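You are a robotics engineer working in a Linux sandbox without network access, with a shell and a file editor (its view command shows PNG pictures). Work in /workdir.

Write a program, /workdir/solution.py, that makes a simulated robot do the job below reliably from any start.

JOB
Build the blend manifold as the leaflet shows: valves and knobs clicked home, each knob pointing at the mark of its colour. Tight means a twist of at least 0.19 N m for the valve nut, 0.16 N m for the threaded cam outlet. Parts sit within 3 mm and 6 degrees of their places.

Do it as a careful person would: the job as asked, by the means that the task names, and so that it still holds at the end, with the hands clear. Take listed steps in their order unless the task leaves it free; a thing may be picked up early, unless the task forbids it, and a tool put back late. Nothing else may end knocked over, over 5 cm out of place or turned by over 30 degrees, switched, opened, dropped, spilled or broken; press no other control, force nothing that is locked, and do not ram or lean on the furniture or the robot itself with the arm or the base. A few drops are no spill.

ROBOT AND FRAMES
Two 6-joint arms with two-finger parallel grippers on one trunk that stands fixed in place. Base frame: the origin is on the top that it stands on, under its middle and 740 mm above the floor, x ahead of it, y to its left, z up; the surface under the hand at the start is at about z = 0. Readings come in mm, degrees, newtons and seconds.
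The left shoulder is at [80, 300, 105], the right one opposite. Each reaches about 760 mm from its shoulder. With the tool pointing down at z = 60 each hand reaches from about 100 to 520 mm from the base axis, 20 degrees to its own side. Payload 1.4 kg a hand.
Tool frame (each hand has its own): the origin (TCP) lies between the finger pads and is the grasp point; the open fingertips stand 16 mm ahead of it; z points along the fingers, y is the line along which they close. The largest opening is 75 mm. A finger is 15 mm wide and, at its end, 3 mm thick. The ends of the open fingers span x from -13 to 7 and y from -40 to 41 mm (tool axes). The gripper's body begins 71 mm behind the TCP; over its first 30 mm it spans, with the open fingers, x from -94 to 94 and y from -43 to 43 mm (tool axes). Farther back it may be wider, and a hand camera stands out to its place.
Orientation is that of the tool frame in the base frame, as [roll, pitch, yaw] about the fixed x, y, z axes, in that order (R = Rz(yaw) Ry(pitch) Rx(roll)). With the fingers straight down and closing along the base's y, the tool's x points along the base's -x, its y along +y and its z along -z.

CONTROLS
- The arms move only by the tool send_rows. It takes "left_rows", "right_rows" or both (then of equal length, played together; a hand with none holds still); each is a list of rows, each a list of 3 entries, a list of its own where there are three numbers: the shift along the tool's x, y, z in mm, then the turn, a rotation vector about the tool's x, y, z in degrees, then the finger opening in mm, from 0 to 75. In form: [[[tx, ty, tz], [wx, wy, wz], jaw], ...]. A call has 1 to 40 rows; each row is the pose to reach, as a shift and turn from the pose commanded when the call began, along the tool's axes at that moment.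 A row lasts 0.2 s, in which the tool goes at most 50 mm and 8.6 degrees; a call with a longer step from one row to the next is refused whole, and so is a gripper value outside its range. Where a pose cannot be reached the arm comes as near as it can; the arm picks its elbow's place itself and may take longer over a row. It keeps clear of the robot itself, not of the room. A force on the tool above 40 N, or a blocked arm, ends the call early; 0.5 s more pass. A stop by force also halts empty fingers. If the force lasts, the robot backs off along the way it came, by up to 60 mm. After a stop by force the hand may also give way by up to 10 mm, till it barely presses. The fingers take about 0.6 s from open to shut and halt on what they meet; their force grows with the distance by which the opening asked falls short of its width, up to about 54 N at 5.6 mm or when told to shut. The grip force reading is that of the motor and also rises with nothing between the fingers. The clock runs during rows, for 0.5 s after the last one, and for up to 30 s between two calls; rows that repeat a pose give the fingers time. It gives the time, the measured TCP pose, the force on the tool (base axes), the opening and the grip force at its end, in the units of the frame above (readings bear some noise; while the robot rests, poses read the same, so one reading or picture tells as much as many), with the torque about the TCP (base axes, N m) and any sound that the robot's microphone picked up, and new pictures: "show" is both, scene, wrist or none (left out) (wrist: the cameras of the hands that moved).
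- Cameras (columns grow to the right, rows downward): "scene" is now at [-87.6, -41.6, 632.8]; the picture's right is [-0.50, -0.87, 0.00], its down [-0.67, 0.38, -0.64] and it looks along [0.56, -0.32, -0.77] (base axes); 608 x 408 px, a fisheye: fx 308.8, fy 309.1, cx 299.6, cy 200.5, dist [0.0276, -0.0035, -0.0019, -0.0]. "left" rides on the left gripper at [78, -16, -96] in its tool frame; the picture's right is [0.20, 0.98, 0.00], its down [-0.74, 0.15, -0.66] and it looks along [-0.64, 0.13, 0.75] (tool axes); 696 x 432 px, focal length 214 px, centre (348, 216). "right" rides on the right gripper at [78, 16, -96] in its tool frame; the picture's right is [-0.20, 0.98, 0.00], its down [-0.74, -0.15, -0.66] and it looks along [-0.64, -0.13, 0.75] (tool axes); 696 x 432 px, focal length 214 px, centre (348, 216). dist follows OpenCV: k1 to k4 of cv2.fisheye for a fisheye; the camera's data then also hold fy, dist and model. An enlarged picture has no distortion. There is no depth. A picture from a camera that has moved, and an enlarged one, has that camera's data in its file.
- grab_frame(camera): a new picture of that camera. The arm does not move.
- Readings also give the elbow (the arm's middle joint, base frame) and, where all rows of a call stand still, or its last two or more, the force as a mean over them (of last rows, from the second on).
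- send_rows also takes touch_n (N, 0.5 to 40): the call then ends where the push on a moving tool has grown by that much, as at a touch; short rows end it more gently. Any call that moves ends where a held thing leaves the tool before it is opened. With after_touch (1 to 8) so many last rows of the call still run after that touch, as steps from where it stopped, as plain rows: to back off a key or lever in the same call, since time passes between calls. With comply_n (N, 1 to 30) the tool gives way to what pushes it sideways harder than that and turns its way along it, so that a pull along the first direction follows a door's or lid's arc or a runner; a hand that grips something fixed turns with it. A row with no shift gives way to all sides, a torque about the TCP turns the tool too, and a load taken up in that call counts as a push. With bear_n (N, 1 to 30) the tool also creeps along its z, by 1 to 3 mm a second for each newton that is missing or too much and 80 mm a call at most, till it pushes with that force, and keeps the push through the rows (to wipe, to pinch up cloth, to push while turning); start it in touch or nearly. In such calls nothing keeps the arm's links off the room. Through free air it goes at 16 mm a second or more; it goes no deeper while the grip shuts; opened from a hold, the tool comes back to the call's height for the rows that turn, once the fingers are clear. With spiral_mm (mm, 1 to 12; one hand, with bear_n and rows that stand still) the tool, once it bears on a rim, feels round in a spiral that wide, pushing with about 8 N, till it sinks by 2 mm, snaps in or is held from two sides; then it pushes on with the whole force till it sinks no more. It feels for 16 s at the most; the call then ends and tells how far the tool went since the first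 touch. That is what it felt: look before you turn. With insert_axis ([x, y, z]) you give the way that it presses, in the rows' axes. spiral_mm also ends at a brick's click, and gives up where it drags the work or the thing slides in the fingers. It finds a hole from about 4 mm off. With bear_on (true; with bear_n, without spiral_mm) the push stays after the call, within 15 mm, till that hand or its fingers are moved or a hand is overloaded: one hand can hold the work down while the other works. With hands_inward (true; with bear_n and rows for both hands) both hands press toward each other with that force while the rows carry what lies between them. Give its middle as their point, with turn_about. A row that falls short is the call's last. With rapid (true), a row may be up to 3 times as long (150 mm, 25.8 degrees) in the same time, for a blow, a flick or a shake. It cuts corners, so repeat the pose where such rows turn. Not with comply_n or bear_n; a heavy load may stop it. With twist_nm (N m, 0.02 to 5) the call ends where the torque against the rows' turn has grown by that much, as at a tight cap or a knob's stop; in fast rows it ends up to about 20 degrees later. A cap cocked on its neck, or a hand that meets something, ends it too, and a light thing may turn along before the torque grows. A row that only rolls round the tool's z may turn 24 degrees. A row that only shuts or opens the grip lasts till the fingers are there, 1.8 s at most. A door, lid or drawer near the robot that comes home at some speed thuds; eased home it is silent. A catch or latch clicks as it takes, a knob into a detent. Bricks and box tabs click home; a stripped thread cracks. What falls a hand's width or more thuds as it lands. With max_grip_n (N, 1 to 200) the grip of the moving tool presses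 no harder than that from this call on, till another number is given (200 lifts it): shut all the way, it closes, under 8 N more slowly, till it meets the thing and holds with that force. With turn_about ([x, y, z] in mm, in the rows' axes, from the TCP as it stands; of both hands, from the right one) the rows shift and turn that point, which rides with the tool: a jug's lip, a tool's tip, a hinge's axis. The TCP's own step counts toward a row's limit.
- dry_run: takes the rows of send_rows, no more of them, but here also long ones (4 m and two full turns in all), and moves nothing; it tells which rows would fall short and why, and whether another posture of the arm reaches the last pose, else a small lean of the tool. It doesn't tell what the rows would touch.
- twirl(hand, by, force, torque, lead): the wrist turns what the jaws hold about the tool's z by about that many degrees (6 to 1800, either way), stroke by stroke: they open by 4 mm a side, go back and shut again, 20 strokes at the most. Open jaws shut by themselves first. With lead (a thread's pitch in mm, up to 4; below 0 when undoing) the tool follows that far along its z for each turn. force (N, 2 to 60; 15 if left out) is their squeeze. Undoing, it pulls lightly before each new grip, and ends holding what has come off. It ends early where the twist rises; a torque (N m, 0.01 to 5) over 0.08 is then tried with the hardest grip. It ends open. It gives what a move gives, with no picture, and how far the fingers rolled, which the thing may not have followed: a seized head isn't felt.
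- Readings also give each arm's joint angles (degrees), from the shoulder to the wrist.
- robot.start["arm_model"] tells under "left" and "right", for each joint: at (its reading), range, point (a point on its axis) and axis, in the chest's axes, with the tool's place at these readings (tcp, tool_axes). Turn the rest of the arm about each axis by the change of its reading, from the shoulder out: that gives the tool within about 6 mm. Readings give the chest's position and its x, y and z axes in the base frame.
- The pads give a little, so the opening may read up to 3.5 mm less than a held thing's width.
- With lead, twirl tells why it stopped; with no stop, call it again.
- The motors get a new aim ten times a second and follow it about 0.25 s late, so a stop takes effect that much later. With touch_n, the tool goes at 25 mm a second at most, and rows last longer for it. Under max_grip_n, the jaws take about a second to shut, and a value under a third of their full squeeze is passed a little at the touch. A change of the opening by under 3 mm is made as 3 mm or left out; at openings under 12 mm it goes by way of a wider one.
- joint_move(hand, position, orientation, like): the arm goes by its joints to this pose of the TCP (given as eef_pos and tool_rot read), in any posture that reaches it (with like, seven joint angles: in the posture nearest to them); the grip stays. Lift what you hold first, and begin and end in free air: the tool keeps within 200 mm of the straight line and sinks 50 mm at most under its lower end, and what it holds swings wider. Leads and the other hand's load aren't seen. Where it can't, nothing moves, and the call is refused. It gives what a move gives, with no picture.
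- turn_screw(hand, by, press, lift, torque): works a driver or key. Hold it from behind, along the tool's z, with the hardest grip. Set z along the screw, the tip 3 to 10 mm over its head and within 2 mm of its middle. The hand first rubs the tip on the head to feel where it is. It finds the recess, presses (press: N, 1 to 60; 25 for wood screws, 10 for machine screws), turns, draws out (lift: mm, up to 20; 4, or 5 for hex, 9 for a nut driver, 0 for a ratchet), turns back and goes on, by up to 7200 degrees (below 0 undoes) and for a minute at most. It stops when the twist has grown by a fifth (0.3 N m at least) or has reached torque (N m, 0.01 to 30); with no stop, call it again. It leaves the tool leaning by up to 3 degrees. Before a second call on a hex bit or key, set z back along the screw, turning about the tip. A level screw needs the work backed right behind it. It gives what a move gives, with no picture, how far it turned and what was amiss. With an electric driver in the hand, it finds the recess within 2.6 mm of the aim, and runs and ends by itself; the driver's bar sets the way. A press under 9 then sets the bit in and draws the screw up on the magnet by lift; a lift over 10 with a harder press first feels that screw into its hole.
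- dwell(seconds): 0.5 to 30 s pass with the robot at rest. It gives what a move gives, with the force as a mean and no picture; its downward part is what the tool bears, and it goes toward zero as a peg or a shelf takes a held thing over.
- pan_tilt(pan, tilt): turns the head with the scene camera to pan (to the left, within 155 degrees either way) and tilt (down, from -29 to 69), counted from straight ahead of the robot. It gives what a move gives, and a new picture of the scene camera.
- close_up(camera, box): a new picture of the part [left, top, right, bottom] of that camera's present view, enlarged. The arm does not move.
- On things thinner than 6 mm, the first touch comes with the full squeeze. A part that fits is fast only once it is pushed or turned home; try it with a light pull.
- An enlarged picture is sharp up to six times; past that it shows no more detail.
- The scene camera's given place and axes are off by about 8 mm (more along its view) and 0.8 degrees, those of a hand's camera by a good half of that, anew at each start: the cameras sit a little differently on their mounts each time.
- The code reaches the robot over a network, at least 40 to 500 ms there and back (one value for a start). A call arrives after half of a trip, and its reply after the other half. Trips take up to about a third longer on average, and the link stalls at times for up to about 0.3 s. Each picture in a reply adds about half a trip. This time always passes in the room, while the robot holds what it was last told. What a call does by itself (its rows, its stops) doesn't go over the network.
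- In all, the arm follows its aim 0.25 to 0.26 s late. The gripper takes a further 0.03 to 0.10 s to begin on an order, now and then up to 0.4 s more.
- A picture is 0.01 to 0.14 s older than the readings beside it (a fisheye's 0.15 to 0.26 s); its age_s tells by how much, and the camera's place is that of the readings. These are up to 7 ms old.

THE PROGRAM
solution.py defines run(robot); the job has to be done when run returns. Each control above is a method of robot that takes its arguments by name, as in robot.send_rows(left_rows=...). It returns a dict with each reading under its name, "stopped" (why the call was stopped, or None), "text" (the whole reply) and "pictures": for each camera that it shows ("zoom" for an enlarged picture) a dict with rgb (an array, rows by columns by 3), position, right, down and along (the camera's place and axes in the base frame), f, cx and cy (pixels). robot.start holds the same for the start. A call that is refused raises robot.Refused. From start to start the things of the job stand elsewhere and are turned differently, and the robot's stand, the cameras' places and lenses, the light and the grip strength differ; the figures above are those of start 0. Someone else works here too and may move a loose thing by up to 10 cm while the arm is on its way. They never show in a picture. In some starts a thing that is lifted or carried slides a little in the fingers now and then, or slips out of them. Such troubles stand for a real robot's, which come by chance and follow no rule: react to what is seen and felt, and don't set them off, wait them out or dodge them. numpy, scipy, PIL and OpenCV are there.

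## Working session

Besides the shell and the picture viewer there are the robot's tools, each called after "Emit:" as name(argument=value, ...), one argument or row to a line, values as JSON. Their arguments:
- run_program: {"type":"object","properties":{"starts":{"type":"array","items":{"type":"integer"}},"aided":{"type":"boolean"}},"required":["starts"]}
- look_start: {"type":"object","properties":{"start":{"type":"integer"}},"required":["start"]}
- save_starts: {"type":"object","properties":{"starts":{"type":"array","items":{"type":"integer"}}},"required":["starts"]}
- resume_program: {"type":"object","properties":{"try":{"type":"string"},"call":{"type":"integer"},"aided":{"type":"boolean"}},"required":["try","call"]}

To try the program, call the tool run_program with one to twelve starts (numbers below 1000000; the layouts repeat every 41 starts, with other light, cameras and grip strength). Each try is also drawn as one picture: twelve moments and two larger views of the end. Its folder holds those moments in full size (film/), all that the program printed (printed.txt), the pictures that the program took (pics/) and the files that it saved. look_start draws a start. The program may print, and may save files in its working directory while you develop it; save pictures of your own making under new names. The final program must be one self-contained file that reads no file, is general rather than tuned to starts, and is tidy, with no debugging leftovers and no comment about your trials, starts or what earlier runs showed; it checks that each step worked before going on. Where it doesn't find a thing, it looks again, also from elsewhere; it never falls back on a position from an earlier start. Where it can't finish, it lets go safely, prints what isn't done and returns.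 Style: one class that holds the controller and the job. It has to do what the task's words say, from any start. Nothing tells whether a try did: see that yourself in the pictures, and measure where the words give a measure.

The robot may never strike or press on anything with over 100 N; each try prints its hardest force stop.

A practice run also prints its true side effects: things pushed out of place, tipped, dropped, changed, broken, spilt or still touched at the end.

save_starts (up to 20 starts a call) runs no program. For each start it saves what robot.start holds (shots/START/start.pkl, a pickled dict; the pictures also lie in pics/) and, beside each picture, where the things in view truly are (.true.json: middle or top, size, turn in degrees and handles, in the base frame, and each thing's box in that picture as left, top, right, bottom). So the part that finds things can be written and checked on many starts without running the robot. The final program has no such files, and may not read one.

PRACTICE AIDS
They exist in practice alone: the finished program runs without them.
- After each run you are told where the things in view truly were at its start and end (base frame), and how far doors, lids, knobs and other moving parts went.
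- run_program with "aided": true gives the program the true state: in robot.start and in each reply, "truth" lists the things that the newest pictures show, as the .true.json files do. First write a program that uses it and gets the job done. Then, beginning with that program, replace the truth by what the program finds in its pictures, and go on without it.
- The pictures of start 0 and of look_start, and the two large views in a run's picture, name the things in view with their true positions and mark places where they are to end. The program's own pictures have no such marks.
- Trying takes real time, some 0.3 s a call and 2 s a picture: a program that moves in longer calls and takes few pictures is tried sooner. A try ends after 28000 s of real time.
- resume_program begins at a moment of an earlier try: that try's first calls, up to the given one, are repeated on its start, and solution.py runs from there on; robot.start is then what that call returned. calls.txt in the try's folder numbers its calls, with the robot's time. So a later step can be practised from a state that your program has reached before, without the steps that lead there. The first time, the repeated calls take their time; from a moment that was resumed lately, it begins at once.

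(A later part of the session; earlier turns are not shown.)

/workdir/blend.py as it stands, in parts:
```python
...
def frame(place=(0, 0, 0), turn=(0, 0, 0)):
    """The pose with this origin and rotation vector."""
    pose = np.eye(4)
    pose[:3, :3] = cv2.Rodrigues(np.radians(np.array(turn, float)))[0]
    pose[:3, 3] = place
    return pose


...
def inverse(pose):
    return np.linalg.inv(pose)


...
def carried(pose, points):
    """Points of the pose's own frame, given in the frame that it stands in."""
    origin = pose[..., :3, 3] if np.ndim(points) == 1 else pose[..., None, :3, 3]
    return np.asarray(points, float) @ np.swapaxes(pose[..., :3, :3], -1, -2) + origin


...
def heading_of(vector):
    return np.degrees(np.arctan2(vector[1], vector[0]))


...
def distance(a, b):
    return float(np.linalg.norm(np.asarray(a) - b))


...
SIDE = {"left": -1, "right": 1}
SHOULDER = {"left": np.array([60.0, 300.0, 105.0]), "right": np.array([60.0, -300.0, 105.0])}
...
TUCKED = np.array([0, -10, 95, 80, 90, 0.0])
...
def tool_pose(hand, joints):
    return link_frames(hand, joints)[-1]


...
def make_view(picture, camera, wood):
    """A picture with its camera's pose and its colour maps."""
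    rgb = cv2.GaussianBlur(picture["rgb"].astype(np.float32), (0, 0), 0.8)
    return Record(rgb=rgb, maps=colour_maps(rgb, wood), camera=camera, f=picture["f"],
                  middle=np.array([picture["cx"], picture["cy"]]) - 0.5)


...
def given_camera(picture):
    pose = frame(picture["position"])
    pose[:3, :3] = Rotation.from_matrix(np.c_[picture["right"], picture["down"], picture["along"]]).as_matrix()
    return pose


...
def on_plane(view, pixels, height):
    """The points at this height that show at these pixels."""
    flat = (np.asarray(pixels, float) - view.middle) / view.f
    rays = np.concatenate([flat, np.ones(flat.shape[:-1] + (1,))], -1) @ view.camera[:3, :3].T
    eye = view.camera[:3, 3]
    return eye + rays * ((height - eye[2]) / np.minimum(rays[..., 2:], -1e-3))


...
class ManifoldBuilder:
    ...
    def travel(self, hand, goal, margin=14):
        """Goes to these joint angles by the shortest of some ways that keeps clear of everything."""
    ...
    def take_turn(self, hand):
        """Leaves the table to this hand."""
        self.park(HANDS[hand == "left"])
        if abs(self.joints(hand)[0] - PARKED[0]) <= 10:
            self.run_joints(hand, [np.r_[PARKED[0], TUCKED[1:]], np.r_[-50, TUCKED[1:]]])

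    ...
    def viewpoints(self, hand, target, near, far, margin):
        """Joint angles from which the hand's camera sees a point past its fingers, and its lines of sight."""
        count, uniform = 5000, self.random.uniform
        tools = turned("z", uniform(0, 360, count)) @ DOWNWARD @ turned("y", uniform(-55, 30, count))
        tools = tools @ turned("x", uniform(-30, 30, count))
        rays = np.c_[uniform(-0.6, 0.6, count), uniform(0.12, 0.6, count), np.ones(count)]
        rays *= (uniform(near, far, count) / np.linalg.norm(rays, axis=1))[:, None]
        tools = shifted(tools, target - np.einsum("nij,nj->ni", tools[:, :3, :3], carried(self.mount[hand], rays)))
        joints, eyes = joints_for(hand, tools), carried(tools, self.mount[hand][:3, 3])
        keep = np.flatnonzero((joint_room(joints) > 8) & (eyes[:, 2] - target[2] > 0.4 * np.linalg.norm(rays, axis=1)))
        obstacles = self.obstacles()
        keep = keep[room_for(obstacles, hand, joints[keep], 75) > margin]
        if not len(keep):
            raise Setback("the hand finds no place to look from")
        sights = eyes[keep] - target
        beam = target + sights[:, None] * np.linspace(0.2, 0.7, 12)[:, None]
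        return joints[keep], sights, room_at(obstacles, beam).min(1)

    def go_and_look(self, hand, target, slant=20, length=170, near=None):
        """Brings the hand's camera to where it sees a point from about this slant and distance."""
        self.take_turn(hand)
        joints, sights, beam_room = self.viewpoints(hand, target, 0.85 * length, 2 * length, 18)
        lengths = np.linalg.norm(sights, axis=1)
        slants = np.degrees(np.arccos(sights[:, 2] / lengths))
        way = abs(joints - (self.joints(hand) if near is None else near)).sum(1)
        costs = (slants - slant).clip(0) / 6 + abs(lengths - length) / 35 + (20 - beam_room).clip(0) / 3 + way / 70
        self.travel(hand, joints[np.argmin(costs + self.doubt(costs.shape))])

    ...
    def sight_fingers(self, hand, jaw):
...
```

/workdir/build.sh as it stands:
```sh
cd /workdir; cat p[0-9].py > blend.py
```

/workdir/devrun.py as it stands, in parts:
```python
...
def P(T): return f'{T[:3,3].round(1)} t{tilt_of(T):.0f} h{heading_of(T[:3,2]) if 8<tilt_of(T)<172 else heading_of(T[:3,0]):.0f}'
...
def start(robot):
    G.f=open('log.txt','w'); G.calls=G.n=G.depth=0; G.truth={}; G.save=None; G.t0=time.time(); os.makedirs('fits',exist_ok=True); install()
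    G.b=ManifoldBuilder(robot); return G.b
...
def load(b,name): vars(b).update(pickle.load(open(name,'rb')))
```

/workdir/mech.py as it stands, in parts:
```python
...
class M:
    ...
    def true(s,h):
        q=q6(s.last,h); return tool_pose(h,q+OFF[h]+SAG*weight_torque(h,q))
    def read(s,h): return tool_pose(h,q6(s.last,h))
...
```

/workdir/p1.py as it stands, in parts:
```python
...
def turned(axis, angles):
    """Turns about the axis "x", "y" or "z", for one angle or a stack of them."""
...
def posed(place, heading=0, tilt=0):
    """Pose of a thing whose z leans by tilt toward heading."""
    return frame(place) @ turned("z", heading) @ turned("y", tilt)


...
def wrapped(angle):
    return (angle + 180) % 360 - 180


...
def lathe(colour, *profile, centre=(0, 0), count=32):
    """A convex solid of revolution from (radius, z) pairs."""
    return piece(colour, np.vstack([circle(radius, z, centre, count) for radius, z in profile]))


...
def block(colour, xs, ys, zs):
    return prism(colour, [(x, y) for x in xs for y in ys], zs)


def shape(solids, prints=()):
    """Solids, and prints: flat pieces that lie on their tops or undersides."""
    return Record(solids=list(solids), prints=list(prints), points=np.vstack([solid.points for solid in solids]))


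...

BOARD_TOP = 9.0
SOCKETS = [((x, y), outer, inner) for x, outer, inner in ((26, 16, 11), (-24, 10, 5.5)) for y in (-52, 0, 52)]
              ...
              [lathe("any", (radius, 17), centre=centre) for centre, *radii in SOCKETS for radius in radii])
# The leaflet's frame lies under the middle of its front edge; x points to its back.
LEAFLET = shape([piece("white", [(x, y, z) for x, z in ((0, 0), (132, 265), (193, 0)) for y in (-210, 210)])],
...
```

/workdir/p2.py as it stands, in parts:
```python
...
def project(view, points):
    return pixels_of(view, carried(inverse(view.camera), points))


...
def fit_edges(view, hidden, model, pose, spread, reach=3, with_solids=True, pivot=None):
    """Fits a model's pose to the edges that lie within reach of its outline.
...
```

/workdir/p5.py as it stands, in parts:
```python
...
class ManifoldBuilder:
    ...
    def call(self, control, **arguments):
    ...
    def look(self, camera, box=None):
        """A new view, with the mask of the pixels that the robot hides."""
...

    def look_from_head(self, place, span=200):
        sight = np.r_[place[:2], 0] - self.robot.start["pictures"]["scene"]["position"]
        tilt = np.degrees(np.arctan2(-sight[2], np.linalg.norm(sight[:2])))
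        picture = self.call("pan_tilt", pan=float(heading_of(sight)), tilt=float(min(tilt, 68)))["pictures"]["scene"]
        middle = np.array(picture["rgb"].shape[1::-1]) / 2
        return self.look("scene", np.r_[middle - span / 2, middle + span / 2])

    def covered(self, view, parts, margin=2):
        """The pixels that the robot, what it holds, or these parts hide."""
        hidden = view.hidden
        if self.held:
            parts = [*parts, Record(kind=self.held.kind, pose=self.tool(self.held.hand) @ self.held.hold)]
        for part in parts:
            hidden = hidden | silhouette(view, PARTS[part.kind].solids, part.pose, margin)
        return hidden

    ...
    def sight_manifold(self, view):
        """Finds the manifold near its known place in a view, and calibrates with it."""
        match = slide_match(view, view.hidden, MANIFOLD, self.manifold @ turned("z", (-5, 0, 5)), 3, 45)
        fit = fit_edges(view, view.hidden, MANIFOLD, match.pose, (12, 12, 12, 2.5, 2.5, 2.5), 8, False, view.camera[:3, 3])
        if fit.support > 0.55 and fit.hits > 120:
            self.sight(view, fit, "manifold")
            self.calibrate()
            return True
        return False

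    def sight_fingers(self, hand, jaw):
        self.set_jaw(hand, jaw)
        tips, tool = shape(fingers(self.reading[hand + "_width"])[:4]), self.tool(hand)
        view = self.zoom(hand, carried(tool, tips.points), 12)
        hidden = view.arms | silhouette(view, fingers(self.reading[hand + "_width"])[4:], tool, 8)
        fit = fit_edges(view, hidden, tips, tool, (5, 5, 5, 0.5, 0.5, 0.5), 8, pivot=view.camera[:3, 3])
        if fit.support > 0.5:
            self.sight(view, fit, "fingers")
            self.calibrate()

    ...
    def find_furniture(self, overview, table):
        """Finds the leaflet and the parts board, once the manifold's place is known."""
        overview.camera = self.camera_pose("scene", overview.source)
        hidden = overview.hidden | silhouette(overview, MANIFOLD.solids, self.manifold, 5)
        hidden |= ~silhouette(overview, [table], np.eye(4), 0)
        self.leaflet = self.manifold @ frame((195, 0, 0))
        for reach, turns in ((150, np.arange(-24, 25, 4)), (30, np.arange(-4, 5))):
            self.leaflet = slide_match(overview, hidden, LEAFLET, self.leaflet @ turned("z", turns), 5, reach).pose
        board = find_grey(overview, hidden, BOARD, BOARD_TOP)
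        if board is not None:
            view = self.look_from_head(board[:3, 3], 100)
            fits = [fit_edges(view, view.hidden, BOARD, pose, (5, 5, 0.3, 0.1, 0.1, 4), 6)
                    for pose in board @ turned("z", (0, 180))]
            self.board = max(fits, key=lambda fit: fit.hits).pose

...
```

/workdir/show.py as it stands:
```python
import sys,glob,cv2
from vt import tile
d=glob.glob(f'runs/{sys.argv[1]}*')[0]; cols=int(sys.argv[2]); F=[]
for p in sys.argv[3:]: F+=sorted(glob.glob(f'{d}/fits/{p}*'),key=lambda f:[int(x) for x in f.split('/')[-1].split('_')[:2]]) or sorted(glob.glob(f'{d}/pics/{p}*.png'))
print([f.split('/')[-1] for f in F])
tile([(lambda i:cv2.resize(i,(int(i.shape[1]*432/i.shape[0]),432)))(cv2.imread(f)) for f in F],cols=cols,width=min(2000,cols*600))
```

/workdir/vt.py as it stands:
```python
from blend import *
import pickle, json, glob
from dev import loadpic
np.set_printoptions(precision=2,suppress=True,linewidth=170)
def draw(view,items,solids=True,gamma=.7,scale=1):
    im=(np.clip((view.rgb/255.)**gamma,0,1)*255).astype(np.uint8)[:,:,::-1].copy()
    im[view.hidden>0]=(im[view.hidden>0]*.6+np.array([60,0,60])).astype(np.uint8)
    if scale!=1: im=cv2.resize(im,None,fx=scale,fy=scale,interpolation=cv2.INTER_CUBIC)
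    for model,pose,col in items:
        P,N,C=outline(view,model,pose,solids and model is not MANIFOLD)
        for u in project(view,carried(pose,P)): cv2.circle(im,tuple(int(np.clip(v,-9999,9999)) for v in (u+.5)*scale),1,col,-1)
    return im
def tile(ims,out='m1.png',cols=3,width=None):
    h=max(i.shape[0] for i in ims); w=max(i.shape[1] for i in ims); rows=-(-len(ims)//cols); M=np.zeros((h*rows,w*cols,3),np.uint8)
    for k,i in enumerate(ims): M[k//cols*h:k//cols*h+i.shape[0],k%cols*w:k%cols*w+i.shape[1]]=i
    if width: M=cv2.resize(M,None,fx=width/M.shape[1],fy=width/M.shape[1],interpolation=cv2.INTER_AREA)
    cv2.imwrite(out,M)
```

```bash
cd /workdir && cat mech.py | head -220
```

```text
from vt import *
from dev import q6
def mk(R,p):
    T=np.eye(4); T[:3,:3]=Rotation.from_matrix(R).as_matrix(); T[:3,3]=p; return T
MO={'left':frame((78.2,-16.1,-96.2),(-34.35,-27.95,74.7)),'right':frame((78.1,16.1,-96.1),(-29.51,-36.24,96.81))}
OFF={'left':np.array([.11,.58,-.04,1.61,1.32,.05]),'right':np.array([0,-.06,-.63,.39,.34,1.68])}
MT={'left':[4.5,2.5,-3.7,.55,0,-.15],'right':[4.4,-1.8,-3.2,-.17,.59,.28]}
DOWN=np.diag([-1.,1,-1,1])
def dn(p,yaw,tilt=0): return frame(p,(0,0,yaw))@DOWN@frame(turn=(0,-tilt,0))
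def out(h,p): return heading_of(np.array(p)-SHOULDER[h])
class M:
    def __init__(s,robot):
        s.r=robot; s.last=dict(robot.start); s.jaw={h:75 for h in HANDS}; s.log=[]; s.f=open('log.txt','w'); s.ims=[]
        s.wood={'left':None,'right':None}; s.man=frame((300.5,-204.7,-1)); s.C={h:s.read(h) for h in HANDS}
    def pr(s,*a): print(*a,file=s.f,flush=True)
    def true(s,h):
        q=q6(s.last,h); return tool_pose(h,q+OFF[h]+SAG*weight_torque(h,q))
    def read(s,h): return tool_pose(h,q6(s.last,h))
    def cmd(s,h,T):
        q=joints_for(h,T); assert joint_room(q)>0,(q,T); return q-OFF[h]-SAG*weight_torque(h,q)
    def show(s,h,tag):
        r=s.last; T=s.true(h); known=('time_s','left_','right_','chest','head pan','left joints','right joints','truth','stopped')
        s.pr(f'{tag:10s}',r['time_s'],T[:3,3].round(1),'z',np.degrees(T[:2,2]).round(1),'yaw',heading_of(-T[:3,0]).round(1),'F',r[h+'_contact_force'],'T',r[h+'_torque'],'w',r[h+'_width'],r[h+'_gripper_force'],(r['stopped'] or '')[:30],[l for l in r['text'].split('\n') if l and not l.startswith(known)] or '')
    def call(s,name,h,tag='',**k):
        r=getattr(s.r,name)(**k); s.last.update(r); s.show(h,tag or name); return r
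    def rows(s,h,rows,tag='',**k):
        rows=[[list(map(float,o[:3])),list(map(float,o[3:6])),float(s.jaw[h])] for o in rows]
        r=s.call('send_rows',h,tag,**{h+'_rows':rows},**k); s.C[h]=s.C[h]@frame(*rows[-1][:2])
        e=offset(inverse(s.C[h])@s.read(h))
        if r['stopped'] or 'bear_n' in k: s.C[h]=s.read(h)
        elif abs(r[h+'_contact_force'][2])<4:
            a,b=(max(0,1-z/(1e-9+np.linalg.norm(v))) for z,v in ((1.2,e[:3]),(.6,e[3:]))); s.C[h]=s.C[h]@frame(e[:3]*a,e[3:]*b)
        return r
    def goto(s,h,T,jaw=None,tag='goto'):
        if jaw is not None: s.jaw[h]=jaw
        q0,q1=joints_for(h,s.C[h]),s.cmd(h,T); A=inverse(s.C[h]); n=int(np.ceil(np.abs(q1-q0).sum()/6))+1; n=min(n,39)
        return s.rows(h,[offset(A@tool_pose(h,q0+(q1-q0)*t)) for t in list(np.arange(1,n+1)/n)+[1]],tag)
    def line(s,h,T,jaw=None,step=15,tag='line',hold=1,**k):
        if jaw is not None: s.jaw[h]=jaw
        o=offset(inverse(s.C[h])@tool_pose(h,s.cmd(h,T))); n=int(min(38,max(1,np.ceil(np.linalg.norm(o[:3])/step),np.ceil(np.linalg.norm(o[3:])/5))))
        return s.rows(h,[o*t for t in list(np.arange(1,n+1)/n)+[1]*hold],tag,**k)
    def fine(s,h,T,tol=.8):
        s.line(h,T)
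        for i in range(3):
            e=T[:3,3]-s.true(h)[:3,3]
            if np.linalg.norm(e)<tol: break
            s.rel(h,e*.8,tag='fine')
    def rel(s,h,d,step=10,tag='rel',hold=1,jaw=None,turn=(0,0,0),**k):
        if jaw is not None: s.jaw[h]=jaw
        R=s.true(h)[:3,:3]; o=np.r_[np.array(d,float)@R,np.array(turn,float)@R]; n=int(min(38,max(1,np.ceil(np.linalg.norm(d)/step),np.ceil(np.linalg.norm(turn)/7))))
        return s.rows(h,[o*t for t in list(np.arange(1,n+1)/n)+[1]*hold],tag,**k)
    def grip(s,h,jaw,**k):
        s.jaw[h]=jaw; return s.rows(h,[np.zeros(6)]*3,'grip',**k)
    def cam(s,h): return s.true(h)@MO[h]@frame(MT[h][:3],MT[h][3:])
    def view(s,h,X=None,w=150):
        if s.wood[h] is None or X is None:
            p=s.r.grab_frame(camera=h)['pictures'][h]; s.wood[h]=wood_colour(p['rgb'])
        if X is not None:
            c=carried(inverse(s.cam(h)),X); u,v=np.array([348,216])+214*c[:2]/c[2]; hh=w*432/696
            u=np.clip(u,w/2,696-w/2); v=np.clip(v,hh/2,432-hh/2)
            p=s.r.close_up(camera=h,box=[int(u-w/2),int(v-hh/2),int(u+w/2),int(v+hh/2)])['pictures']['zoom']
        v=make_view(p,s.cam(h),s.wood[h]); s.log.append(dict(p,cam=h,T=s.true(h),C=s.cam(h),wood=s.wood[h],w=s.last[h+'_width'])); return v
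    def snap(s,h,X=None,w=150,items=()):
        v=s.view(h,X,w); s.ims.append(draw(v,items)); return v
    def fit(s,h,kind,T,spread=(6,6,1,5,5,10),w=150):
        v=s.view(h,T[:3,3],w); f=fit_edges([(v,v.hidden)],PARTS[kind],T,spread,(8,6,4,3,2,1.5,.8,.5,.5))
        s.ims.append(draw(v,[(PARTS[kind],f.pose,(0,0,255))])); s.pr('fit',kind,round(f.support,2),f.pose[:3,3].round(1),'axis',np.degrees(f.pose[:3,2]).round(1),'x',heading_of(f.pose[:3,0]).round(1)); return f.pose
    def fitman(s,h,X,w=260):
        v=s.view(h,X,w); f=fit_edges([(v,v.hidden)],MANIFOLD,s.man,(3,3,2,.5,.5,1),(4,3,1.5,.8,.5,.5),False,pivot=np.array(X,float))
        s.ims.append(draw(v,[(MANIFOLD,f.pose,(0,0,255))])); s.pr('man',round(f.support,2),offset(f.pose)); s.man=f.pose
    def scene(s,box):
        p=s.r.close_up(camera='scene',box=box)['pictures']['zoom']; s.ims.append(cv2.resize((np.clip((p['rgb']/255.)**.7,0,1)*255).astype(np.uint8)[:,:,::-1],(432,432)))
    def bore(s,i,z=BOSS_TOP): return carried(s.man,[0,(list(BORES)+[OUTLET_HOLE])[i],z])
    def end(s):
        pickle.dump(s.log,open('log.pkl','wb'))
        if s.ims: tile(s.ims,'/workdir/m1.png',cols=3,width=1500)

def search(h,poses):
    best=max(poses,key=lambda T:min(joint_room(joints_for(h,T)),joint_room(joints_for(h,shifted(T,[0,0,40]))))); return best

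def screw(m,h,b,z,y0,y1,jaw,lead=2,twist=.15,strokes=10,grip=200,rate=6):
    for k in range(strokes):
        ys=np.linspace(y0,y1,int(abs(y1-y0)/rate)+1)[1:]
        m.fine(h,dn([b[0],b[1],z],y0)) ; m.grip(h,0,max_grip_n=grip)
        A=inverse(m.C[h]); r=m.rows(h,[offset(A@tool_pose(h,m.cmd(h,dn([b[0],b[1],z-lead*(y0-y)/360],y)))) for y in ys],'stroke',twist_nm=twist)
        y=heading_of(-m.true(h)[:3,0]); z-=lead*(y0-y)/360
        if r['stopped']: return z
        m.grip(h,jaw); A=inverse(m.C[h]); m.rows(h,[offset(A@tool_pose(h,m.cmd(h,dn([b[0],b[1],z],y)))) for y in np.linspace(y1,y0,int(abs(y1-y0)/8)+2)[1:]],'back')
```

View /workdir/start0/pics/000_scene.png

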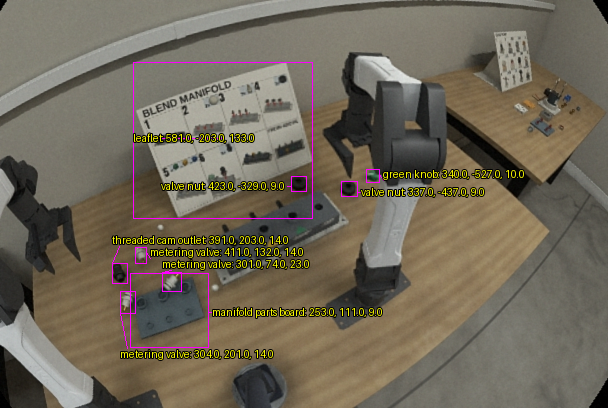

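```bash
cd /workdir && python - <<'E'
s=open('p5.py').read()
s=s.replace("uniform(-0.6, 0.6, count), uniform(0.12, 0.6, count)","uniform(-0.55, 0.55, count), uniform(-0.6, -0.1, count)")
s=s.replace("""        self.take_turn(hand)
        for jaw in (40, 75):
            self.sight_fingers(hand, jaw)
""","""        self.take_turn(hand)
        self.travel(hand, np.r_[SIDE[hand] * heading_of(self.manifold[:3, 3] - SHOULDER[hand]), TUCKED[1:]])
        for jaw in (40, 75):
            self.sight_fingers(hand, jaw)
""")
open('p5.py','w').write(s)
E
sh build.sh; python - <<'E'
from blend import *
print(tool_pose('right',TUCKED).round(2))
E
tail -60 runs/027*/log.txt | cut -c1-170
```

```text
[[-9.7000e-01  0.0000e+00  2.6000e-01  2.9257e+02]
 [ 0.0000e+00  1.0000e+00  0.0000e+00 -3.0000e+02]
 [-2.6000e-01  0.0000e+00 -9.7000e-01  2.0268e+02]
 [ 0.0000e+00  0.0000e+00  0.0000e+00  1.0000e+00]]
  36        . l 3  [211.4 479.7 202.4] t15 r0 F [1.6, 0.2, 1.8] Tz 0.06 w 40.0  
  37        fit 0037_15_other sight_fingers s0.82 n 72 [215.6 478.2 200.9] t165 h51 d [ 4.2 -1.5 -1.5] [-0.  -0.   0.1]
  37      sight_fingers left 75
  38        . l 3  [211.4 479.6 202.4] t15 r0 F [1.1, -0.8, -0.4] Tz 0.02 w 75.0  
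  39        fit 0039_16_other sight_fingers s0.67 n 59 [212.2 482.5 199.9] t165 h51 d [ 0.8  2.9 -2.5] [-0.1  0.   0.2]
  40      . l 22  [383.7 163.9 167.5] t10 r-86 F [2.1, -0.2, 1.9] Tz 0.01 w 75.0  
  41      . l 5  [357.8  68.9 161. ] t10 r-102 F [-1.7, 1.3, -1.4] Tz 0.04 w 75.0  
  42      sight_manifold {name=left}
  42        fit 0042_17_man sight_manifold s0.42 n 61 [ 288.4 -209.9   -4.9] t2 h-2 d [ 9.4  3.3 -4.9] [1.2 1.2 3.1]
  42       -> False
  43      . l 5  [319.5  83.2 230.3] t27 r-103 F [0.4, 0.4, 0.7] Tz 0.01 w 75.0  
  44      sight_manifold {name=left}
  44        fit 0044_18_man sight_manifold s0.68 n 92 [ 289.7 -208.3    1.3] t1 h-0 d [10.9  3.3  1.3] [-0.6  1.4  4.1]
  44       -> False
  45      . l 6  [338.5 -41.1 131.4] t34 r-94 F [-0.3, 1.7, 0.4] Tz -0.02 w 75.0  
  46      sight_manifold {name=left}
  46        fit 0046_19_man sight_manifold s0.56 n 123 [ 290.2 -205.7   -3.1] t2 h-0 d [ 0.5 -4.2 -3.1] [-0.4  1.8 -0.7]
  46       -> True
  47      . l 5  [354.2  91.3 124.2] t37 r-86 F [0.6, -2.1, -0.4] Tz 0.01 w 75.0  
  48      sight_manifold {name=left}
  48        fit 0048_20_man sight_manifold s0.00 n 0 [ 273.3 -228.     0. ] t0 h0 d [0. 0. 0.] [0. 0. 0.]
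  48       -> False
  49      . l 9  [422.3 -86.8 230.4] t38 r-96 F [-1.0, 2.5, -1.0] Tz 0.0 w 75.0  
  50      sight_manifold {name=left}
  50        fit 0050_21_man sight_manifold s0.54 n 123 [ 300.5 -202.2   -2.6] t1 h-0 d [ 1.1 -2.6 -2.6] [ 0.  -0.6 -0.7]
  50       -> False
  51      . l 11  [255.2   4.6 140.1] t23 r-11 F [1.7, -3.9, 1.3] Tz -0.01 w 75.0  
  52      sight_manifold {name=left}
  52        fit 0052_22_man sight_manifold s0.94 n 101 [ 295.9 -206.9    2.8] t1 h-1 d [-0.6  5.4  2.8] [-0.6  0.4 -0.9]
  52       -> False
  53      . l 9  [143.7 -25.7 183.2] t28 r15 F [1.1, 0.3, -1.4] Tz -0.01 w 75.0  
  54      sight_manifold {name=left}
  54        fit 0054_23_man sight_manifold s0.87 n 164 [ 301.6 -211.1    5.5] t1 h0 d [-8.3  9.3  5.5] [-1.5 -0.  -0.4]
  54       -> True
  55      . l 5  [ 171.9 -136.8  111.7] t17 r41 F [-0.1, 0.3, 0.8] Tz 0.03 w 75.0  
  56      sight_manifold {name=left}
  56        fit 0056_24_man sight_manifold s0.87 n 187 [ 299.1 -201.9   -0.7] t0 h1 d [-1.5  0.6 -0.7] [ 0.2 -0.3  0.5]
  56       -> True
  57      . l 10  [ 130.2 -144.8  103.5] t25 r104 F [-0.7, -0.1, 0.0] Tz -0.02 w 75.0  
  58      sight_manifold {name=left}
  58        fit 0058_25_man sight_manifold s0.92 n 154 [ 296.9 -202.8    0.4] t0 h0 d [-3.3 -1.3  0.4] [ 0.   0.2 -0.2]
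  58       -> True
  58      SETBACK the left camera does not make out the manifold
  58  Traceback (most recent call last):
  File "solution.py", line 5, in run
    try: b.prepare(); save(b,'prepared.pkl'); log('real',time.time()-G.t0,'board',P(b.board),'leaflet',P(b.leaflet@frame((96,0,0))))
         ~~~~~~~~~^^
  File "/workdir/devrun.py", line 24, in w
    try: r=fn(s,*a,**k)
           ~~^^^^^^^^^^
  File "/workdir/blend.py", line 1146, in prepare
    self.calibrate_arm(hand)
    ~~~~~~~~~~~~~~~~~~^^^^^^
  File "/workdir/devrun.py", line 24, in w
    try: r=fn(s,*a,**k)
           ~~^^^^^^^^^^
  File "/workdir/blend.py", line 1113, in calibrate_arm
    raise Setback(f"the {hand} camera does not make out the manifold")
blend.Setback: the left camera does not make out the manifold
```

```bash
cd /workdir && python - <<'E'
s=open('p5.py').read()
s=s.replace("np.r_[SIDE[hand] * heading_of(self.manifold[:3, 3] - SHOULDER[hand]), TUCKED[1:]])","np.r_[35, TUCKED[1:]])")
s=s.replace("[4:], tool, 8)","[4:], tool, 4)")
s=s.replace("fit.hits > 120","fit.hits > 90")
open('p5.py','w').write(s)
E
sh build.sh
```

```text
(no output)
```

Emit:
run_program(
  starts=[0],
)

```text
start 0: the program ran to its end; ended at 160 s after 78 calls; force stops 0; side effects: none; picture: runs/028_start0/film.png
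truly, at the start (base frame, mm): check ball middle [476.0, 63.0, 8.0], turned -139.0 degrees; metering valve middle [304.0, 201.0, 14.0], turned 130.0 degrees; valve nut middle [337.0, -437.0, 9.0], turned 37.0 degrees; blue knob middle [281.0, -708.0, 10.0], turned 76.0 degrees; metering valve middle [411.0, 132.0, 14.0], turned -174.0 degrees; valve nut middle [423.0, -329.0, 9.0], turned 15.0 degrees; yellow knob middle [194.0, -427.0, 10.0], turned 56.0 degrees; metering valve middle [301.0, 74.0, 23.0], turned -61.0 degrees; valve nut middle [242.0, -505.0, 9.0], turned -99.0 degrees; green knob middle [340.0, -527.0, 10.0], turned 165.0 degrees; threaded cam outlet middle [391.0, 203.0, 14.0], turned 97.0 degrees; manifold parts board middle [253.0, 111.0, 9.0], turned -95.0 degrees; leaflet middle [581.0, -203.0, 133.0], turned -90.0 degrees
truly, at the end (base frame, mm): check ball middle [476.0, 63.0, 8.0], turned -139.0 degrees; metering valve middle [304.0, 201.0, 14.0], turned 130.0 degrees; valve nut middle [337.0, -437.0, 9.0], turned 37.0 degrees; blue knob middle [281.0, -708.0, 10.0], turned 76.0 degrees; metering valve middle [411.0, 132.0, 14.0], turned -174.0 degrees; valve nut middle [423.0, -329.0, 9.0], turned 15.0 degrees; yellow knob middle [194.0, -427.0, 10.0], turned 56.0 degrees; metering valve middle [301.0, 74.0, 23.0], turned -61.0 degrees; valve nut middle [242.0, -505.0, 9.0], turned -99.0 degrees; green knob middle [340.0, -527.0, 10.0], turned 165.0 degrees; threaded cam outlet middle [391.0, 203.0, 14.0], turned 97.0 degrees
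```

```bash
cd /workdir && grep -v '^ *[0-9]* *\. ' runs/028*/log.txt | grep -v -e '-> True' -e 'sight_manifold {'| cut -c1-330; python show.py 028 4 '' >/dev/null
```

```text
   0  prepare
   2    find_manifold
   6        fit 0006_1_man sight_manifold s0.91 n 407 [ 297.3 -206.6   -3.9] t1 h0 d [ 0.7 -3.6 -3.9] [-0.5  0.3  0.4]
   6     -> {name=scene}
   6    find_furniture {name=scene} {}
   8      fit 0008_2_other find_furniture s0.27 n 156 [256.8 106.3  -0.1] t0 h-5 d [ 3.5  0.  -0.1] [-0.  0.  0.]
   8      fit 0008_3_other find_furniture s0.26 n 160 [256.9 106.6  -0.1] t0 h175 d [ 3.6  0.4 -0.1] [ 0. -0. -0.]
   8    calibrate_arm right
  10      sight_fingers right 40
  12        fit 0012_4_other sight_fingers s0.74 n 86 [ 252.8 -170.3  205.2] t165 h34 d [ 2.8 -3.4  2.4] [ 0.3  0.  -0.1]
  12      sight_fingers right 75
  14        fit 0014_5_other sight_fingers s0.85 n 88 [ 250.5 -166.2  202.1] t165 h35 d [ 0.5  1.6 -0.7] [0.1 0.1 0.1]
  16        fit 0016_6_man sight_manifold s0.89 n 387 [ 298.6 -202.4   -4.5] t1 h2 d [ 0.8  2.1 -4.5] [-0.2  0.8  1.5]
  18        fit 0018_7_man sight_manifold s0.93 n 337 [ 301.9 -206.2    3.2] t0 h0 d [-1.8 -1.4  3.2] [-0.2 -0.1 -0.6]
  20        fit 0020_8_man sight_manifold s0.88 n 353 [ 302.2 -199.7    0.1] t1 h1 d [-0.8 -0.5  0.1] [0.6 0.3 0.2]
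  22        fit 0022_9_man sight_manifold s0.87 n 297 [ 302.2 -199.6   -0. ] t1 h1 d [-1.2  1.5 -0. ] [ 0.4  0.7 -0. ]
  24        fit 0024_10_man sight_manifold s0.79 n 232 [ 302.4 -201.    -0.9] t1 h1 d [ 1.4  2.  -0.9] [0.  0.6 0.1]
  26        fit 0026_11_man sight_manifold s0.88 n 314 [ 303.5 -202.7   -0.4] t0 h1 d [-0.6 -1.  -0.4] [0.3 0.3 0.2]
  28        fit 0028_12_man sight_manifold s0.79 n 256 [ 304.8 -202.1    1.3] t1 h1 d [-0.6  3.   1.3] [ 0.6 -0.1  0.1]
  30        fit 0030_13_man sight_manifold s0.87 n 316 [ 303.4 -204.3   -2.3] t0 h0 d [-1.   3.3 -2.3] [-0.3 -0.2 -0.1]
  32        fit 0032_14_man sight_manifold s0.75 n 287 [ 300.8 -204.1   -2.2] t0 h1 d [-0.3 -0.8 -2.2] [-0.3  0.2 -0. ]
  32       man [ 302.3 -201.1    0. ] t0 h1 
        left [ 0.  0. -0. -0.  0.  0. -0. -0.  0.  0. -0.  0. -0. -0.  0.  0.  0. -0.] 
        right [ 3.18 -3.39 -0.87 -0.19  0.67 -0.18  0.31  0.28 -0.82 -0.34  0.    1.87 -0.   -0.12  0.06 -0.01  0.03 -0.  ] 
        scene [ 0.1  -2.43 -1.78  0.13 -0.52  0.21  0.   -0.   -0.    0.    0.    0.   -0.    0.   -0.   -0.   -0.   -0.  ]
  32    calibrate_arm left
  36      sight_fingers left 40
  38        fit 0038_15_other sight_fingers s0.85 n 93 [248.3 163.1 199.6] t165 h-36 d [-1.4 -4.3 -1.3] [-0.2  0.   0.1]
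  38      sight_fingers left 75
  40        fit 0040_16_other sight_fingers s0.92 n 102 [249.9 166.8 200.9] t165 h-36 d [ 0.3 -0.2 -0. ] [-0.1  0.1  0.1]
  42        fit 0042_17_man sight_manifold s0.83 n 228 [ 296.3 -216.4    9. ] t2 h-1 d [-4.8 11.9  9. ] [-1.7  0.2 -1.1]
  44        fit 0044_18_man sight_manifold s0.86 n 236 [ 309.4 -199.     2.9] t1 h1 d [-5.8  0.7  2.9] [-0.6  0.2  0.9]
  46        fit 0046_19_man sight_manifold s0.83 n 259 [ 302.3 -199.9   -3.7] t0 h0 d [-1.9 -7.5 -3.7] [ 0.2  0.1 -0.2]
  48        fit 0048_20_man sight_manifold s0.92 n 333 [ 301.  -201.6   -7.3] t1 h1 d [ 1.5 -4.3 -7.3] [0.5 0.4 0.2]
  50        fit 0050_21_man sight_manifold s0.88 n 298 [ 299.7 -200.    -1.4] t0 h0 d [-0.2 -0.6 -1.4] [ 0.3  0.3 -0.1]
  52        fit 0052_22_man sight_manifold s0.90 n 308 [ 302.2 -199.    -3. ] t0 h1 d [-1.8  0.2 -3. ] [0.5 0.1 0.1]
  55        fit 0055_23_man sight_manifold s0.61 n 241 [ 300.3 -204.1    2.5] t1 h0 d [-0.7  2.   2.5] [-0.5  0.8 -0.4]
  57        fit 0057_24_man sight_manifold s0.68 n 216 [ 300.5 -201.6   -1.5] t0 h0 d [-0.1 -2.8 -1.5] [-0.1 -0.1 -0.3]
  59        fit 0059_25_man sight_manifold s0.79 n 251 [ 301.  -201.6    1.9] t0 h1 d [-0.3  6.5  1.9] [-0.1  0.1  0.1]
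  59       man [ 302.4 -201.5    0. ] t0 h1 
        left [ 4.13  1.8  -1.6   0.61 -0.07 -0.03 -0.37 -0.09 -0.65  1.17  1.36  0.1   0.   -0.03  0.14 -0.09  0.09  0.  ] 
        right [ 3.19 -3.37 -0.87 -0.19  0.67 -0.19  0.22  0.27 -0.82 -0.34 -0.    1.85 -0.   -0.12  0.06 -0.01  0.04 -0.  ] 
        scene [-0.06 -2.66 -1.64  0.13 -0.49  0.26  0.    0.    0.    0.   -0.   -0.   -0.    0.   -0.   -0.   -0.    0.  ]
  76    find_furniture {name=scene} {}
  78      fit 0078_26_other find_furniture s0.28 n 155 [253.9 114.1   0. ] t0 h-5 d [0.  0.2 0. ] [0.  0.  0.4]
  78      fit 0078_27_other find_furniture s0.25 n 140 [254.  114.3  -0.1] t0 h175 d [ 0.1  0.4 -0.1] [ 0.  -0.   0.5]
  78    observe {name=scene}
  78       loose valve[412 138 11] valve[303 206 14] valve[303 79 20] outlet[391 208 14]
  78    observe {name=scene}
  78       loose valve[414 137 12] valve[304 204 14] valve[305 77 19] ball[249 -8  8] ball[477 68  8] ball[392  2  8] outlet[392 207 14]
  78    observe {name=scene}
  78       loose valve[414 137 12] valve[304 204 14] valve[305 77 19] ball[477 68  8] ball[392  2  8] outlet[392 207 14] ball[247 -7  8] nut[ 246 -501  10] nut[ 341 -433  10] nut[ 427 -325  9] yellow[ 194 -421  10]
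  78    observe {name=scene}
  78       loose valve[414 137 12] valve[304 204 14] valve[305 77 19] ball[477 68  8] outlet[392 207 14] nut[ 246 -501  10] yellow[ 194 -421  10] ball[390  1  8] ball[247 -9  8] nut[ 342 -434  10] nut[ 426 -326  10]
  78    observe {name=scene}
  78       loose valve[414 137 12] valve[304 204 14] valve[305 77 19] ball[477 68  8] outlet[392 207 14] ball[390  1  8] ball[247 -9  8] nut[ 342 -434  10] nut[ 426 -326  10] nut[ 244 -503  10] blue[ 281 -705  10] yellow[ 192 -423  10] green[ 342 -529  10]
  78    observe {name=scene}
  78       loose valve[414 137 12] valve[304 204 14] valve[305 77 19] ball[477 68  8] outlet[392 207 14] ball[390  1  8] ball[247 -9  8] nut[ 245 -504  10] nut[ 340 -436  10] nut[ 425 -327  10] blue[ 282 -707  10] yellow[ 193 -424  10] green[ 343 -531  10]
  78    observe {name=scene}
  78       loose valve[414 137 12] valve[304 204 14] valve[305 77 19] ball[477 68  8] outlet[392 207 14] ball[390  1  8] ball[247 -9  8] nut[ 245 -504  10] blue[ 282 -707  10] yellow[ 193 -424  10] green[ 343 -531  10] nut[ 342 -436  10] nut[ 426 -327  10]
  78  real 151.85593938827515 board [253.9 114.1   0. ] t0 h-5 leaflet [ 580.3 -195.2    0. ] t0 h1
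```

```bash
cd /workdir && python - <<'E'
import cv2,glob
from vt import tile
d=glob.glob('runs/028*')[0]
import os
print(sorted(os.listdir(d+'/pics'))[-8:])
ims=[cv2.imread(f) for f in sorted(glob.glob(d+'/fits/0078*'))]
raw=cv2.imread(sorted(glob.glob(d+'/pics/*.png'))[-1]); import numpy as np
ims.append((255*(raw/255.)**.6).astype('uint8'))
tile([cv2.resize(i,(640,640*i.shape[0]//i.shape[1])) for i in ims],cols=3,width=1900)
E
```

```text
['093_scene.json', '093_scene.png', '094_zoom.json', '094_zoom.png', '095_scene.json', '095_scene.png', '096_zoom.json', '096_zoom.png']
```

View /workdir/m1.png

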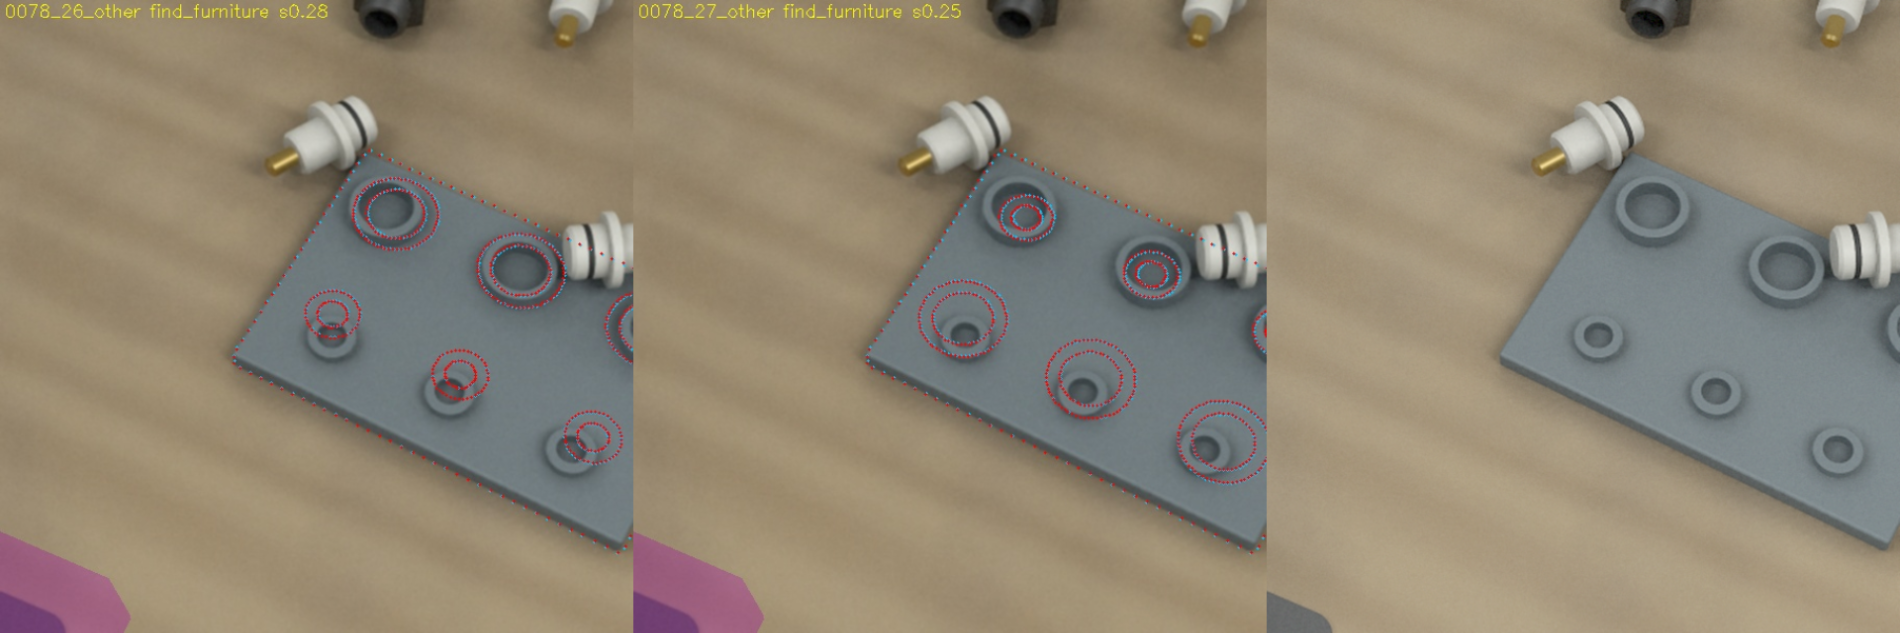

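```bash
cd /workdir && python - <<'E'
import json,glob,pickle,cv2
from blend import *
np.set_printoptions(precision=1,suppress=True)
t=json.load(open(glob.glob('shots/0/pics/*scene*.true.json')[0]))
for x in (t if isinstance(t,list) else t.get('things',t)):
    if 'board' in str(x): print(x)
d=glob.glob('runs/028*')[0]
S=pickle.load(open(d+'/prepared.pkl','rb'))
j=json.load(open(d+'/pics/096_zoom.json')); im=cv2.imread(d+'/pics/096_zoom.png')[:,:,::-1]; print(j,im.shape)
j['rgb']=im
v=make_view(j,given_camera(j)@frame(*S['errors']['scene'][:6].reshape(2,3)),S['wood']['scene'])
k=im.shape[1]/633.3; B=S['board']
for h in (8,12,14,16,18):
  print(h,[carried(inverse(B),on_plane(v,np.array([u-1266.7,w])*k,h))[:2] for u,w in [(1652,206),(1786,267),(1598,336),(1716,391),(1837,450)]])
for h in (6,8,9):
  print(h,[carried(inverse(B),on_plane(v,np.array([u-1266.7,w])*k,h))[:2] for u,w in [(1500,355),(1886,542),(1634,153)]])
print([carried(inverse(B),on_plane(v,np.array([u-1266.7,w])*k,0))[:2] for u,w in [(1504,366),(1887,551)]])
print([distance(*on_plane(v,np.array([[u-1266.7,w],[u2-1266.7,w]])*k,16)) for u,u2,w in [(1616,1689,206),(1625,1680,206),(1573,1623,336),(1584,1613,336)]])
E
```

```text
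{'name': 'manifold parts board', 'centre': [253.0, 111.0, 9.0], 'size': [156.0, 104.0, 17.0], 'yaw': -95.0, 'tilt': 0, 'foot_top_z': [0.0, 17.0], 'box': [130, 273, 208, 347]}
{'position': [-93.7, 30.1, 620.4], 'right': [0.4138, -0.9104, 0.0], 'down': [-0.7822, -0.3555, -0.5117], 'along': [0.4658, 0.2117, -0.8592], 'f': 1844.0, 'cx': 276.6, 'cy': 282.0, 'age_s': 0.182} (608, 608, 3)
8 [array([32.6, 59.3]), array([32.4,  2.4]), array([-27.8,  50.2]), array([-27.4,   1.9]), array([-28. , -46.4])]
12 [array([30.2, 58.2]), array([30. ,  1.7]), array([-29.8,  49.1]), array([-29.5,   1.1]), array([-30. , -46.8])]
14 [array([29. , 57.6]), array([28.8,  1.3]), array([-30.8,  48.6]), array([-30.5,   0.8]), array([-31., -47.])]
16 [array([27.8, 57.1]), array([27.6,  0.9]), array([-31.8,  48.1]), array([-31.5,   0.4]), array([-32. , -47.2])]
18 [array([26.6, 56.5]), array([26.4,  0.6]), array([-32.9,  47.6]), array([-32.5,   0. ]), array([-33. , -47.5])]
6 [array([-51.2,  78.5]), array([-51.1, -76. ]), array([52.5, 77.5])]
8 [array([-52.1,  77.9]), array([-52.1, -76.1]), array([51.2, 76.9])]
9 [array([-52.6,  77.6]), array([-52.5, -76.1]), array([50.6, 76.6])]
[array([-51.7,  76.7]), array([-51.3, -77.3])]
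[27.617612542106713, 20.807789836331334, 18.17199898078512, 10.539698276075276]
```

```bash
cd /workdir && python - <<'E'
s=open('p1.py').read()
a=s.index("BOARD_TOP = 9.0"); b=s.index("# The leaflet's frame")
s=s[:a]+'''BOARD_TOP = 8.0
SOCKETS = [((x, pitch * n), outer, inner, top)
           for x, pitch, outer, inner, top in ((27, 56, 14, 10.5, 17), (-31, 47.5, 9.2, 5.3, 14)) for n in (-1, 0, 1)]
BOARD = shape([block("grey", (-52, 52), (-78, 78), (0, BOARD_TOP))]
              + [lathe("grey", (outer, BOARD_TOP), (outer, top), centre=centre) for centre, outer, _, top in SOCKETS],
              [lathe("any", (radius, top), centre=centre) for centre, *radii, top in SOCKETS for radius in radii])
'''+s[b:]
open('p1.py','w').write(s)
s=open('p5.py').read()
a=s.index("    def look_from_head"); b=s.index("    def covered")
s=s[:a]+'''    def look_from_head(self, place, span=200):
        sight = np.r_[place[:2], 0] - self.robot.start["pictures"]["scene"]["position"]
        tilt = np.degrees(np.arctan2(-sight[2], np.linalg.norm(sight[:2])))
        picture = self.call("pan_tilt", pan=float(heading_of(sight)), tilt=float(min(tilt, 68)))["pictures"]["scene"]
        lens = Record(camera=given_camera(picture), f=picture["f"], middle=np.array([picture["cx"], picture["cy"]]))
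        middle = np.clip(project(lens, np.r_[place[:2], 0]), span / 2, np.array(picture["rgb"].shape[1::-1]) - span / 2)
        return self.look("scene", np.r_[middle - span / 2, middle + span / 2])

'''+s[b:]
s=s.replace("self.look_from_head(board[:3, 3], 100)","self.look_from_head(board[:3, 3], 115)")
open('p5.py','w').write(s)
E
sh build.sh; python - <<'E'
import json,glob,pickle,cv2
from devrun import *
d=glob.glob('runs/028*')[0]
S=pickle.load(open(d+'/prepared.pkl','rb'))
j=json.load(open(d+'/pics/096_zoom.json')); j['rgb']=cv2.imread(d+'/pics/096_zoom.png')[:,:,::-1]
v=make_view(j,given_camera(j)@frame(*S['errors']['scene'][:6].reshape(2,3)),S['wood']['scene']); h=np.zeros((608,608),bool)
for pose in S['board']@turned('z',(0,180)):
    f=fit_edges(v,h,BOARD,pose,(5,5,.3,.1,.1,4),6); print(f.support,f.hits,P(f.pose))
E
python - <<'E'
import json,glob
for n in range(30):
    t=json.load(open(glob.glob(f'/workdir/shots/{n}/pics/*scene*.true.json')[0]))
    L=t if isinstance(t,list) else t['things']
    print(n,' '.join(f"{x['name'].split()[-1][:3]}{[round(c) for c in x['centre']]}t{x['tilt']}" for x in L if 'leaflet' not in x['name'] and 'board' not in x['name'] and (x['centre'][2]>15 or ('valve' not in x['name'].split()[-1] and 'outlet' not in x['name'] and 'ball' not in x['name'] and x['tilt']>3) or ('ball' in x['name'] and x['centre'][2]>9) or (x['name'].split()[-1]=='valve' and abs(x['tilt']-90)>4))))
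E
```

```text
0.8636363636363636 437 [254.3 114.9  -0.1] t0 h-5
0.29906542056074764 160 [253.9 114.6  -0.1] t0 h176
0 val[301, 74, 23]t90
1 val[479, -55, 12]t110
2 bal[288, 203, 22]t0 val[322, 151, 23]t90 val[362, 31, 16]t71
3 val[299, 214, 23]t90
4 bal[428, 139, 17]t149 val[432, 182, 20]t110
5 val[313, 262, 12]t110 val[414, 3, 12]t110
6 bal[378, 56, 17]t49 val[384, 196, 12]t110 val[277, -81, 12]t110
7 val[291, 7, 11]t110
8 val[358, 197, 11]t110 val[258, -9, 16]t72 val[348, -65, 12]t110
9 val[396, 162, 32]t0
10 val[472, 165, 12]t110
11 val[439, -5, 12]t110 val[345, -9, 12]t110
12 val[180, 53, 23]t90
13 val[240, -4, 12]t110
14 val[234, 250, 12]t110 val[364, 149, 11]t110 val[450, 83, 12]t110
15 val[238, 145, 11]t110 val[373, 131, 12]t110
16 val[371, 133, 32]t0 val[329, 43, 18]t67
17 val[496, -159, 12]t110
18 val[281, 159, 16]t72 val[382, -59, 12]t110
19 val[368, 120, 12]t110
20 val[400, 161, 12]t110 val[459, 28, 12]t110
21 
22 val[97, 8, 21]t111 val[200, -98, 20]t110
23 val[409, 188, 12]t110 val[174, 46, 12]t110
24 val[311, 34, 12]t110
25 val[329, 172, 12]t110 val[363, 103, 20]t110 val[407, 45, 23]t90
26 val[105, -40, 12]t110 val[186, -115, 23]t90
27 val[314, -37, 12]t110
28 val[263, 131, 32]t0
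29 val[351, 102, 11]t110 val[411, -25, 12]t110
```

```bash
cd /workdir && python - <<'E'
s=open('p1.py').read()
s=s.replace("BOARD_TOP = 8.0","BOARD_TOP = 8.8").replace("(-31, 47.5, 9.2, 5.3, 14)","(-31.7, 47.5, 9.2, 5.3, 15.5)").replace("(27, 56, 14, 10.5, 17)","(27.3, 56, 14, 10.5, 17)")
open('p1.py','w').write(s)
E
sh build.sh; python - <<'E'
import json,glob
from blend import *
for n in range(30):
    L={}
    for f in glob.glob(f'/workdir/shots/{n}/pics/*.true.json'):
        t=json.load(open(f))
        for x in (t if isinstance(t,list) else t['things']): L[x['name'],tuple(x['centre'])]=x
    L=list(L.values())
    B=[x for x in L if 'board' in x['name']]
    if not B: print(n,'no board'); continue
    T=posed((*B[0]['centre'][:2],0),B[0]['yaw']+90); o=[]
    for x in L:
        p=carried(inverse(T),x['centre'])
        if x is not B[0] and abs(p[0])<75 and abs(p[1])<100: o.append(f"{x['name'].split()[-1]}{p.round().astype(int).tolist()}t{x['tilt']}y{wrapped(x['yaw']-B[0]['yaw']-90):.0f}")
    if o: print(n,*o)
E
```

```text
0 valve[43, 94, 14]t90y135 valve[51, -33, 23]t90y-56
2 ball[-36, 44, 22]t0y11 valve[-3, -9, 23]t90y-115
3 valve[-33, 23, 23]t90y-179
4 ball[42, -16, 17]t149y22 valve[42, 27, 20]t110y39
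6 ball[31, 0, 17]t49y59
7 valve[-68, 67, 14]t90y28
8 valve[-72, -54, 16]t72y-131
9 valve[28, 0, 32]t0y90
12 valve[21, 92, 14]t90y-53 valve[-35, -22, 23]t90y-44
16 ball[21, -86, 8]t107y166 valve[28, -1, 32]t0y90 valve[-31, -80, 18]t67y-106
18 valve[62, 11, 16]t72y11
20 ball[-37, 87, 8]t0y-97
21 ball[-70, -27, 8]t0y118
22 valve[-36, 73, 21]t111y91 valve[-7, -72, 20]t110y-168
25 valve[-45, 98, 12]t110y150 valve[-23, 24, 20]t110y-16 valve[10, -40, 23]t90y-22
26 valve[-7, -65, 23]t90y-93
27 valve[59, -93, 12]t110y-49
28 valve[28, 0, 32]t0y90
```

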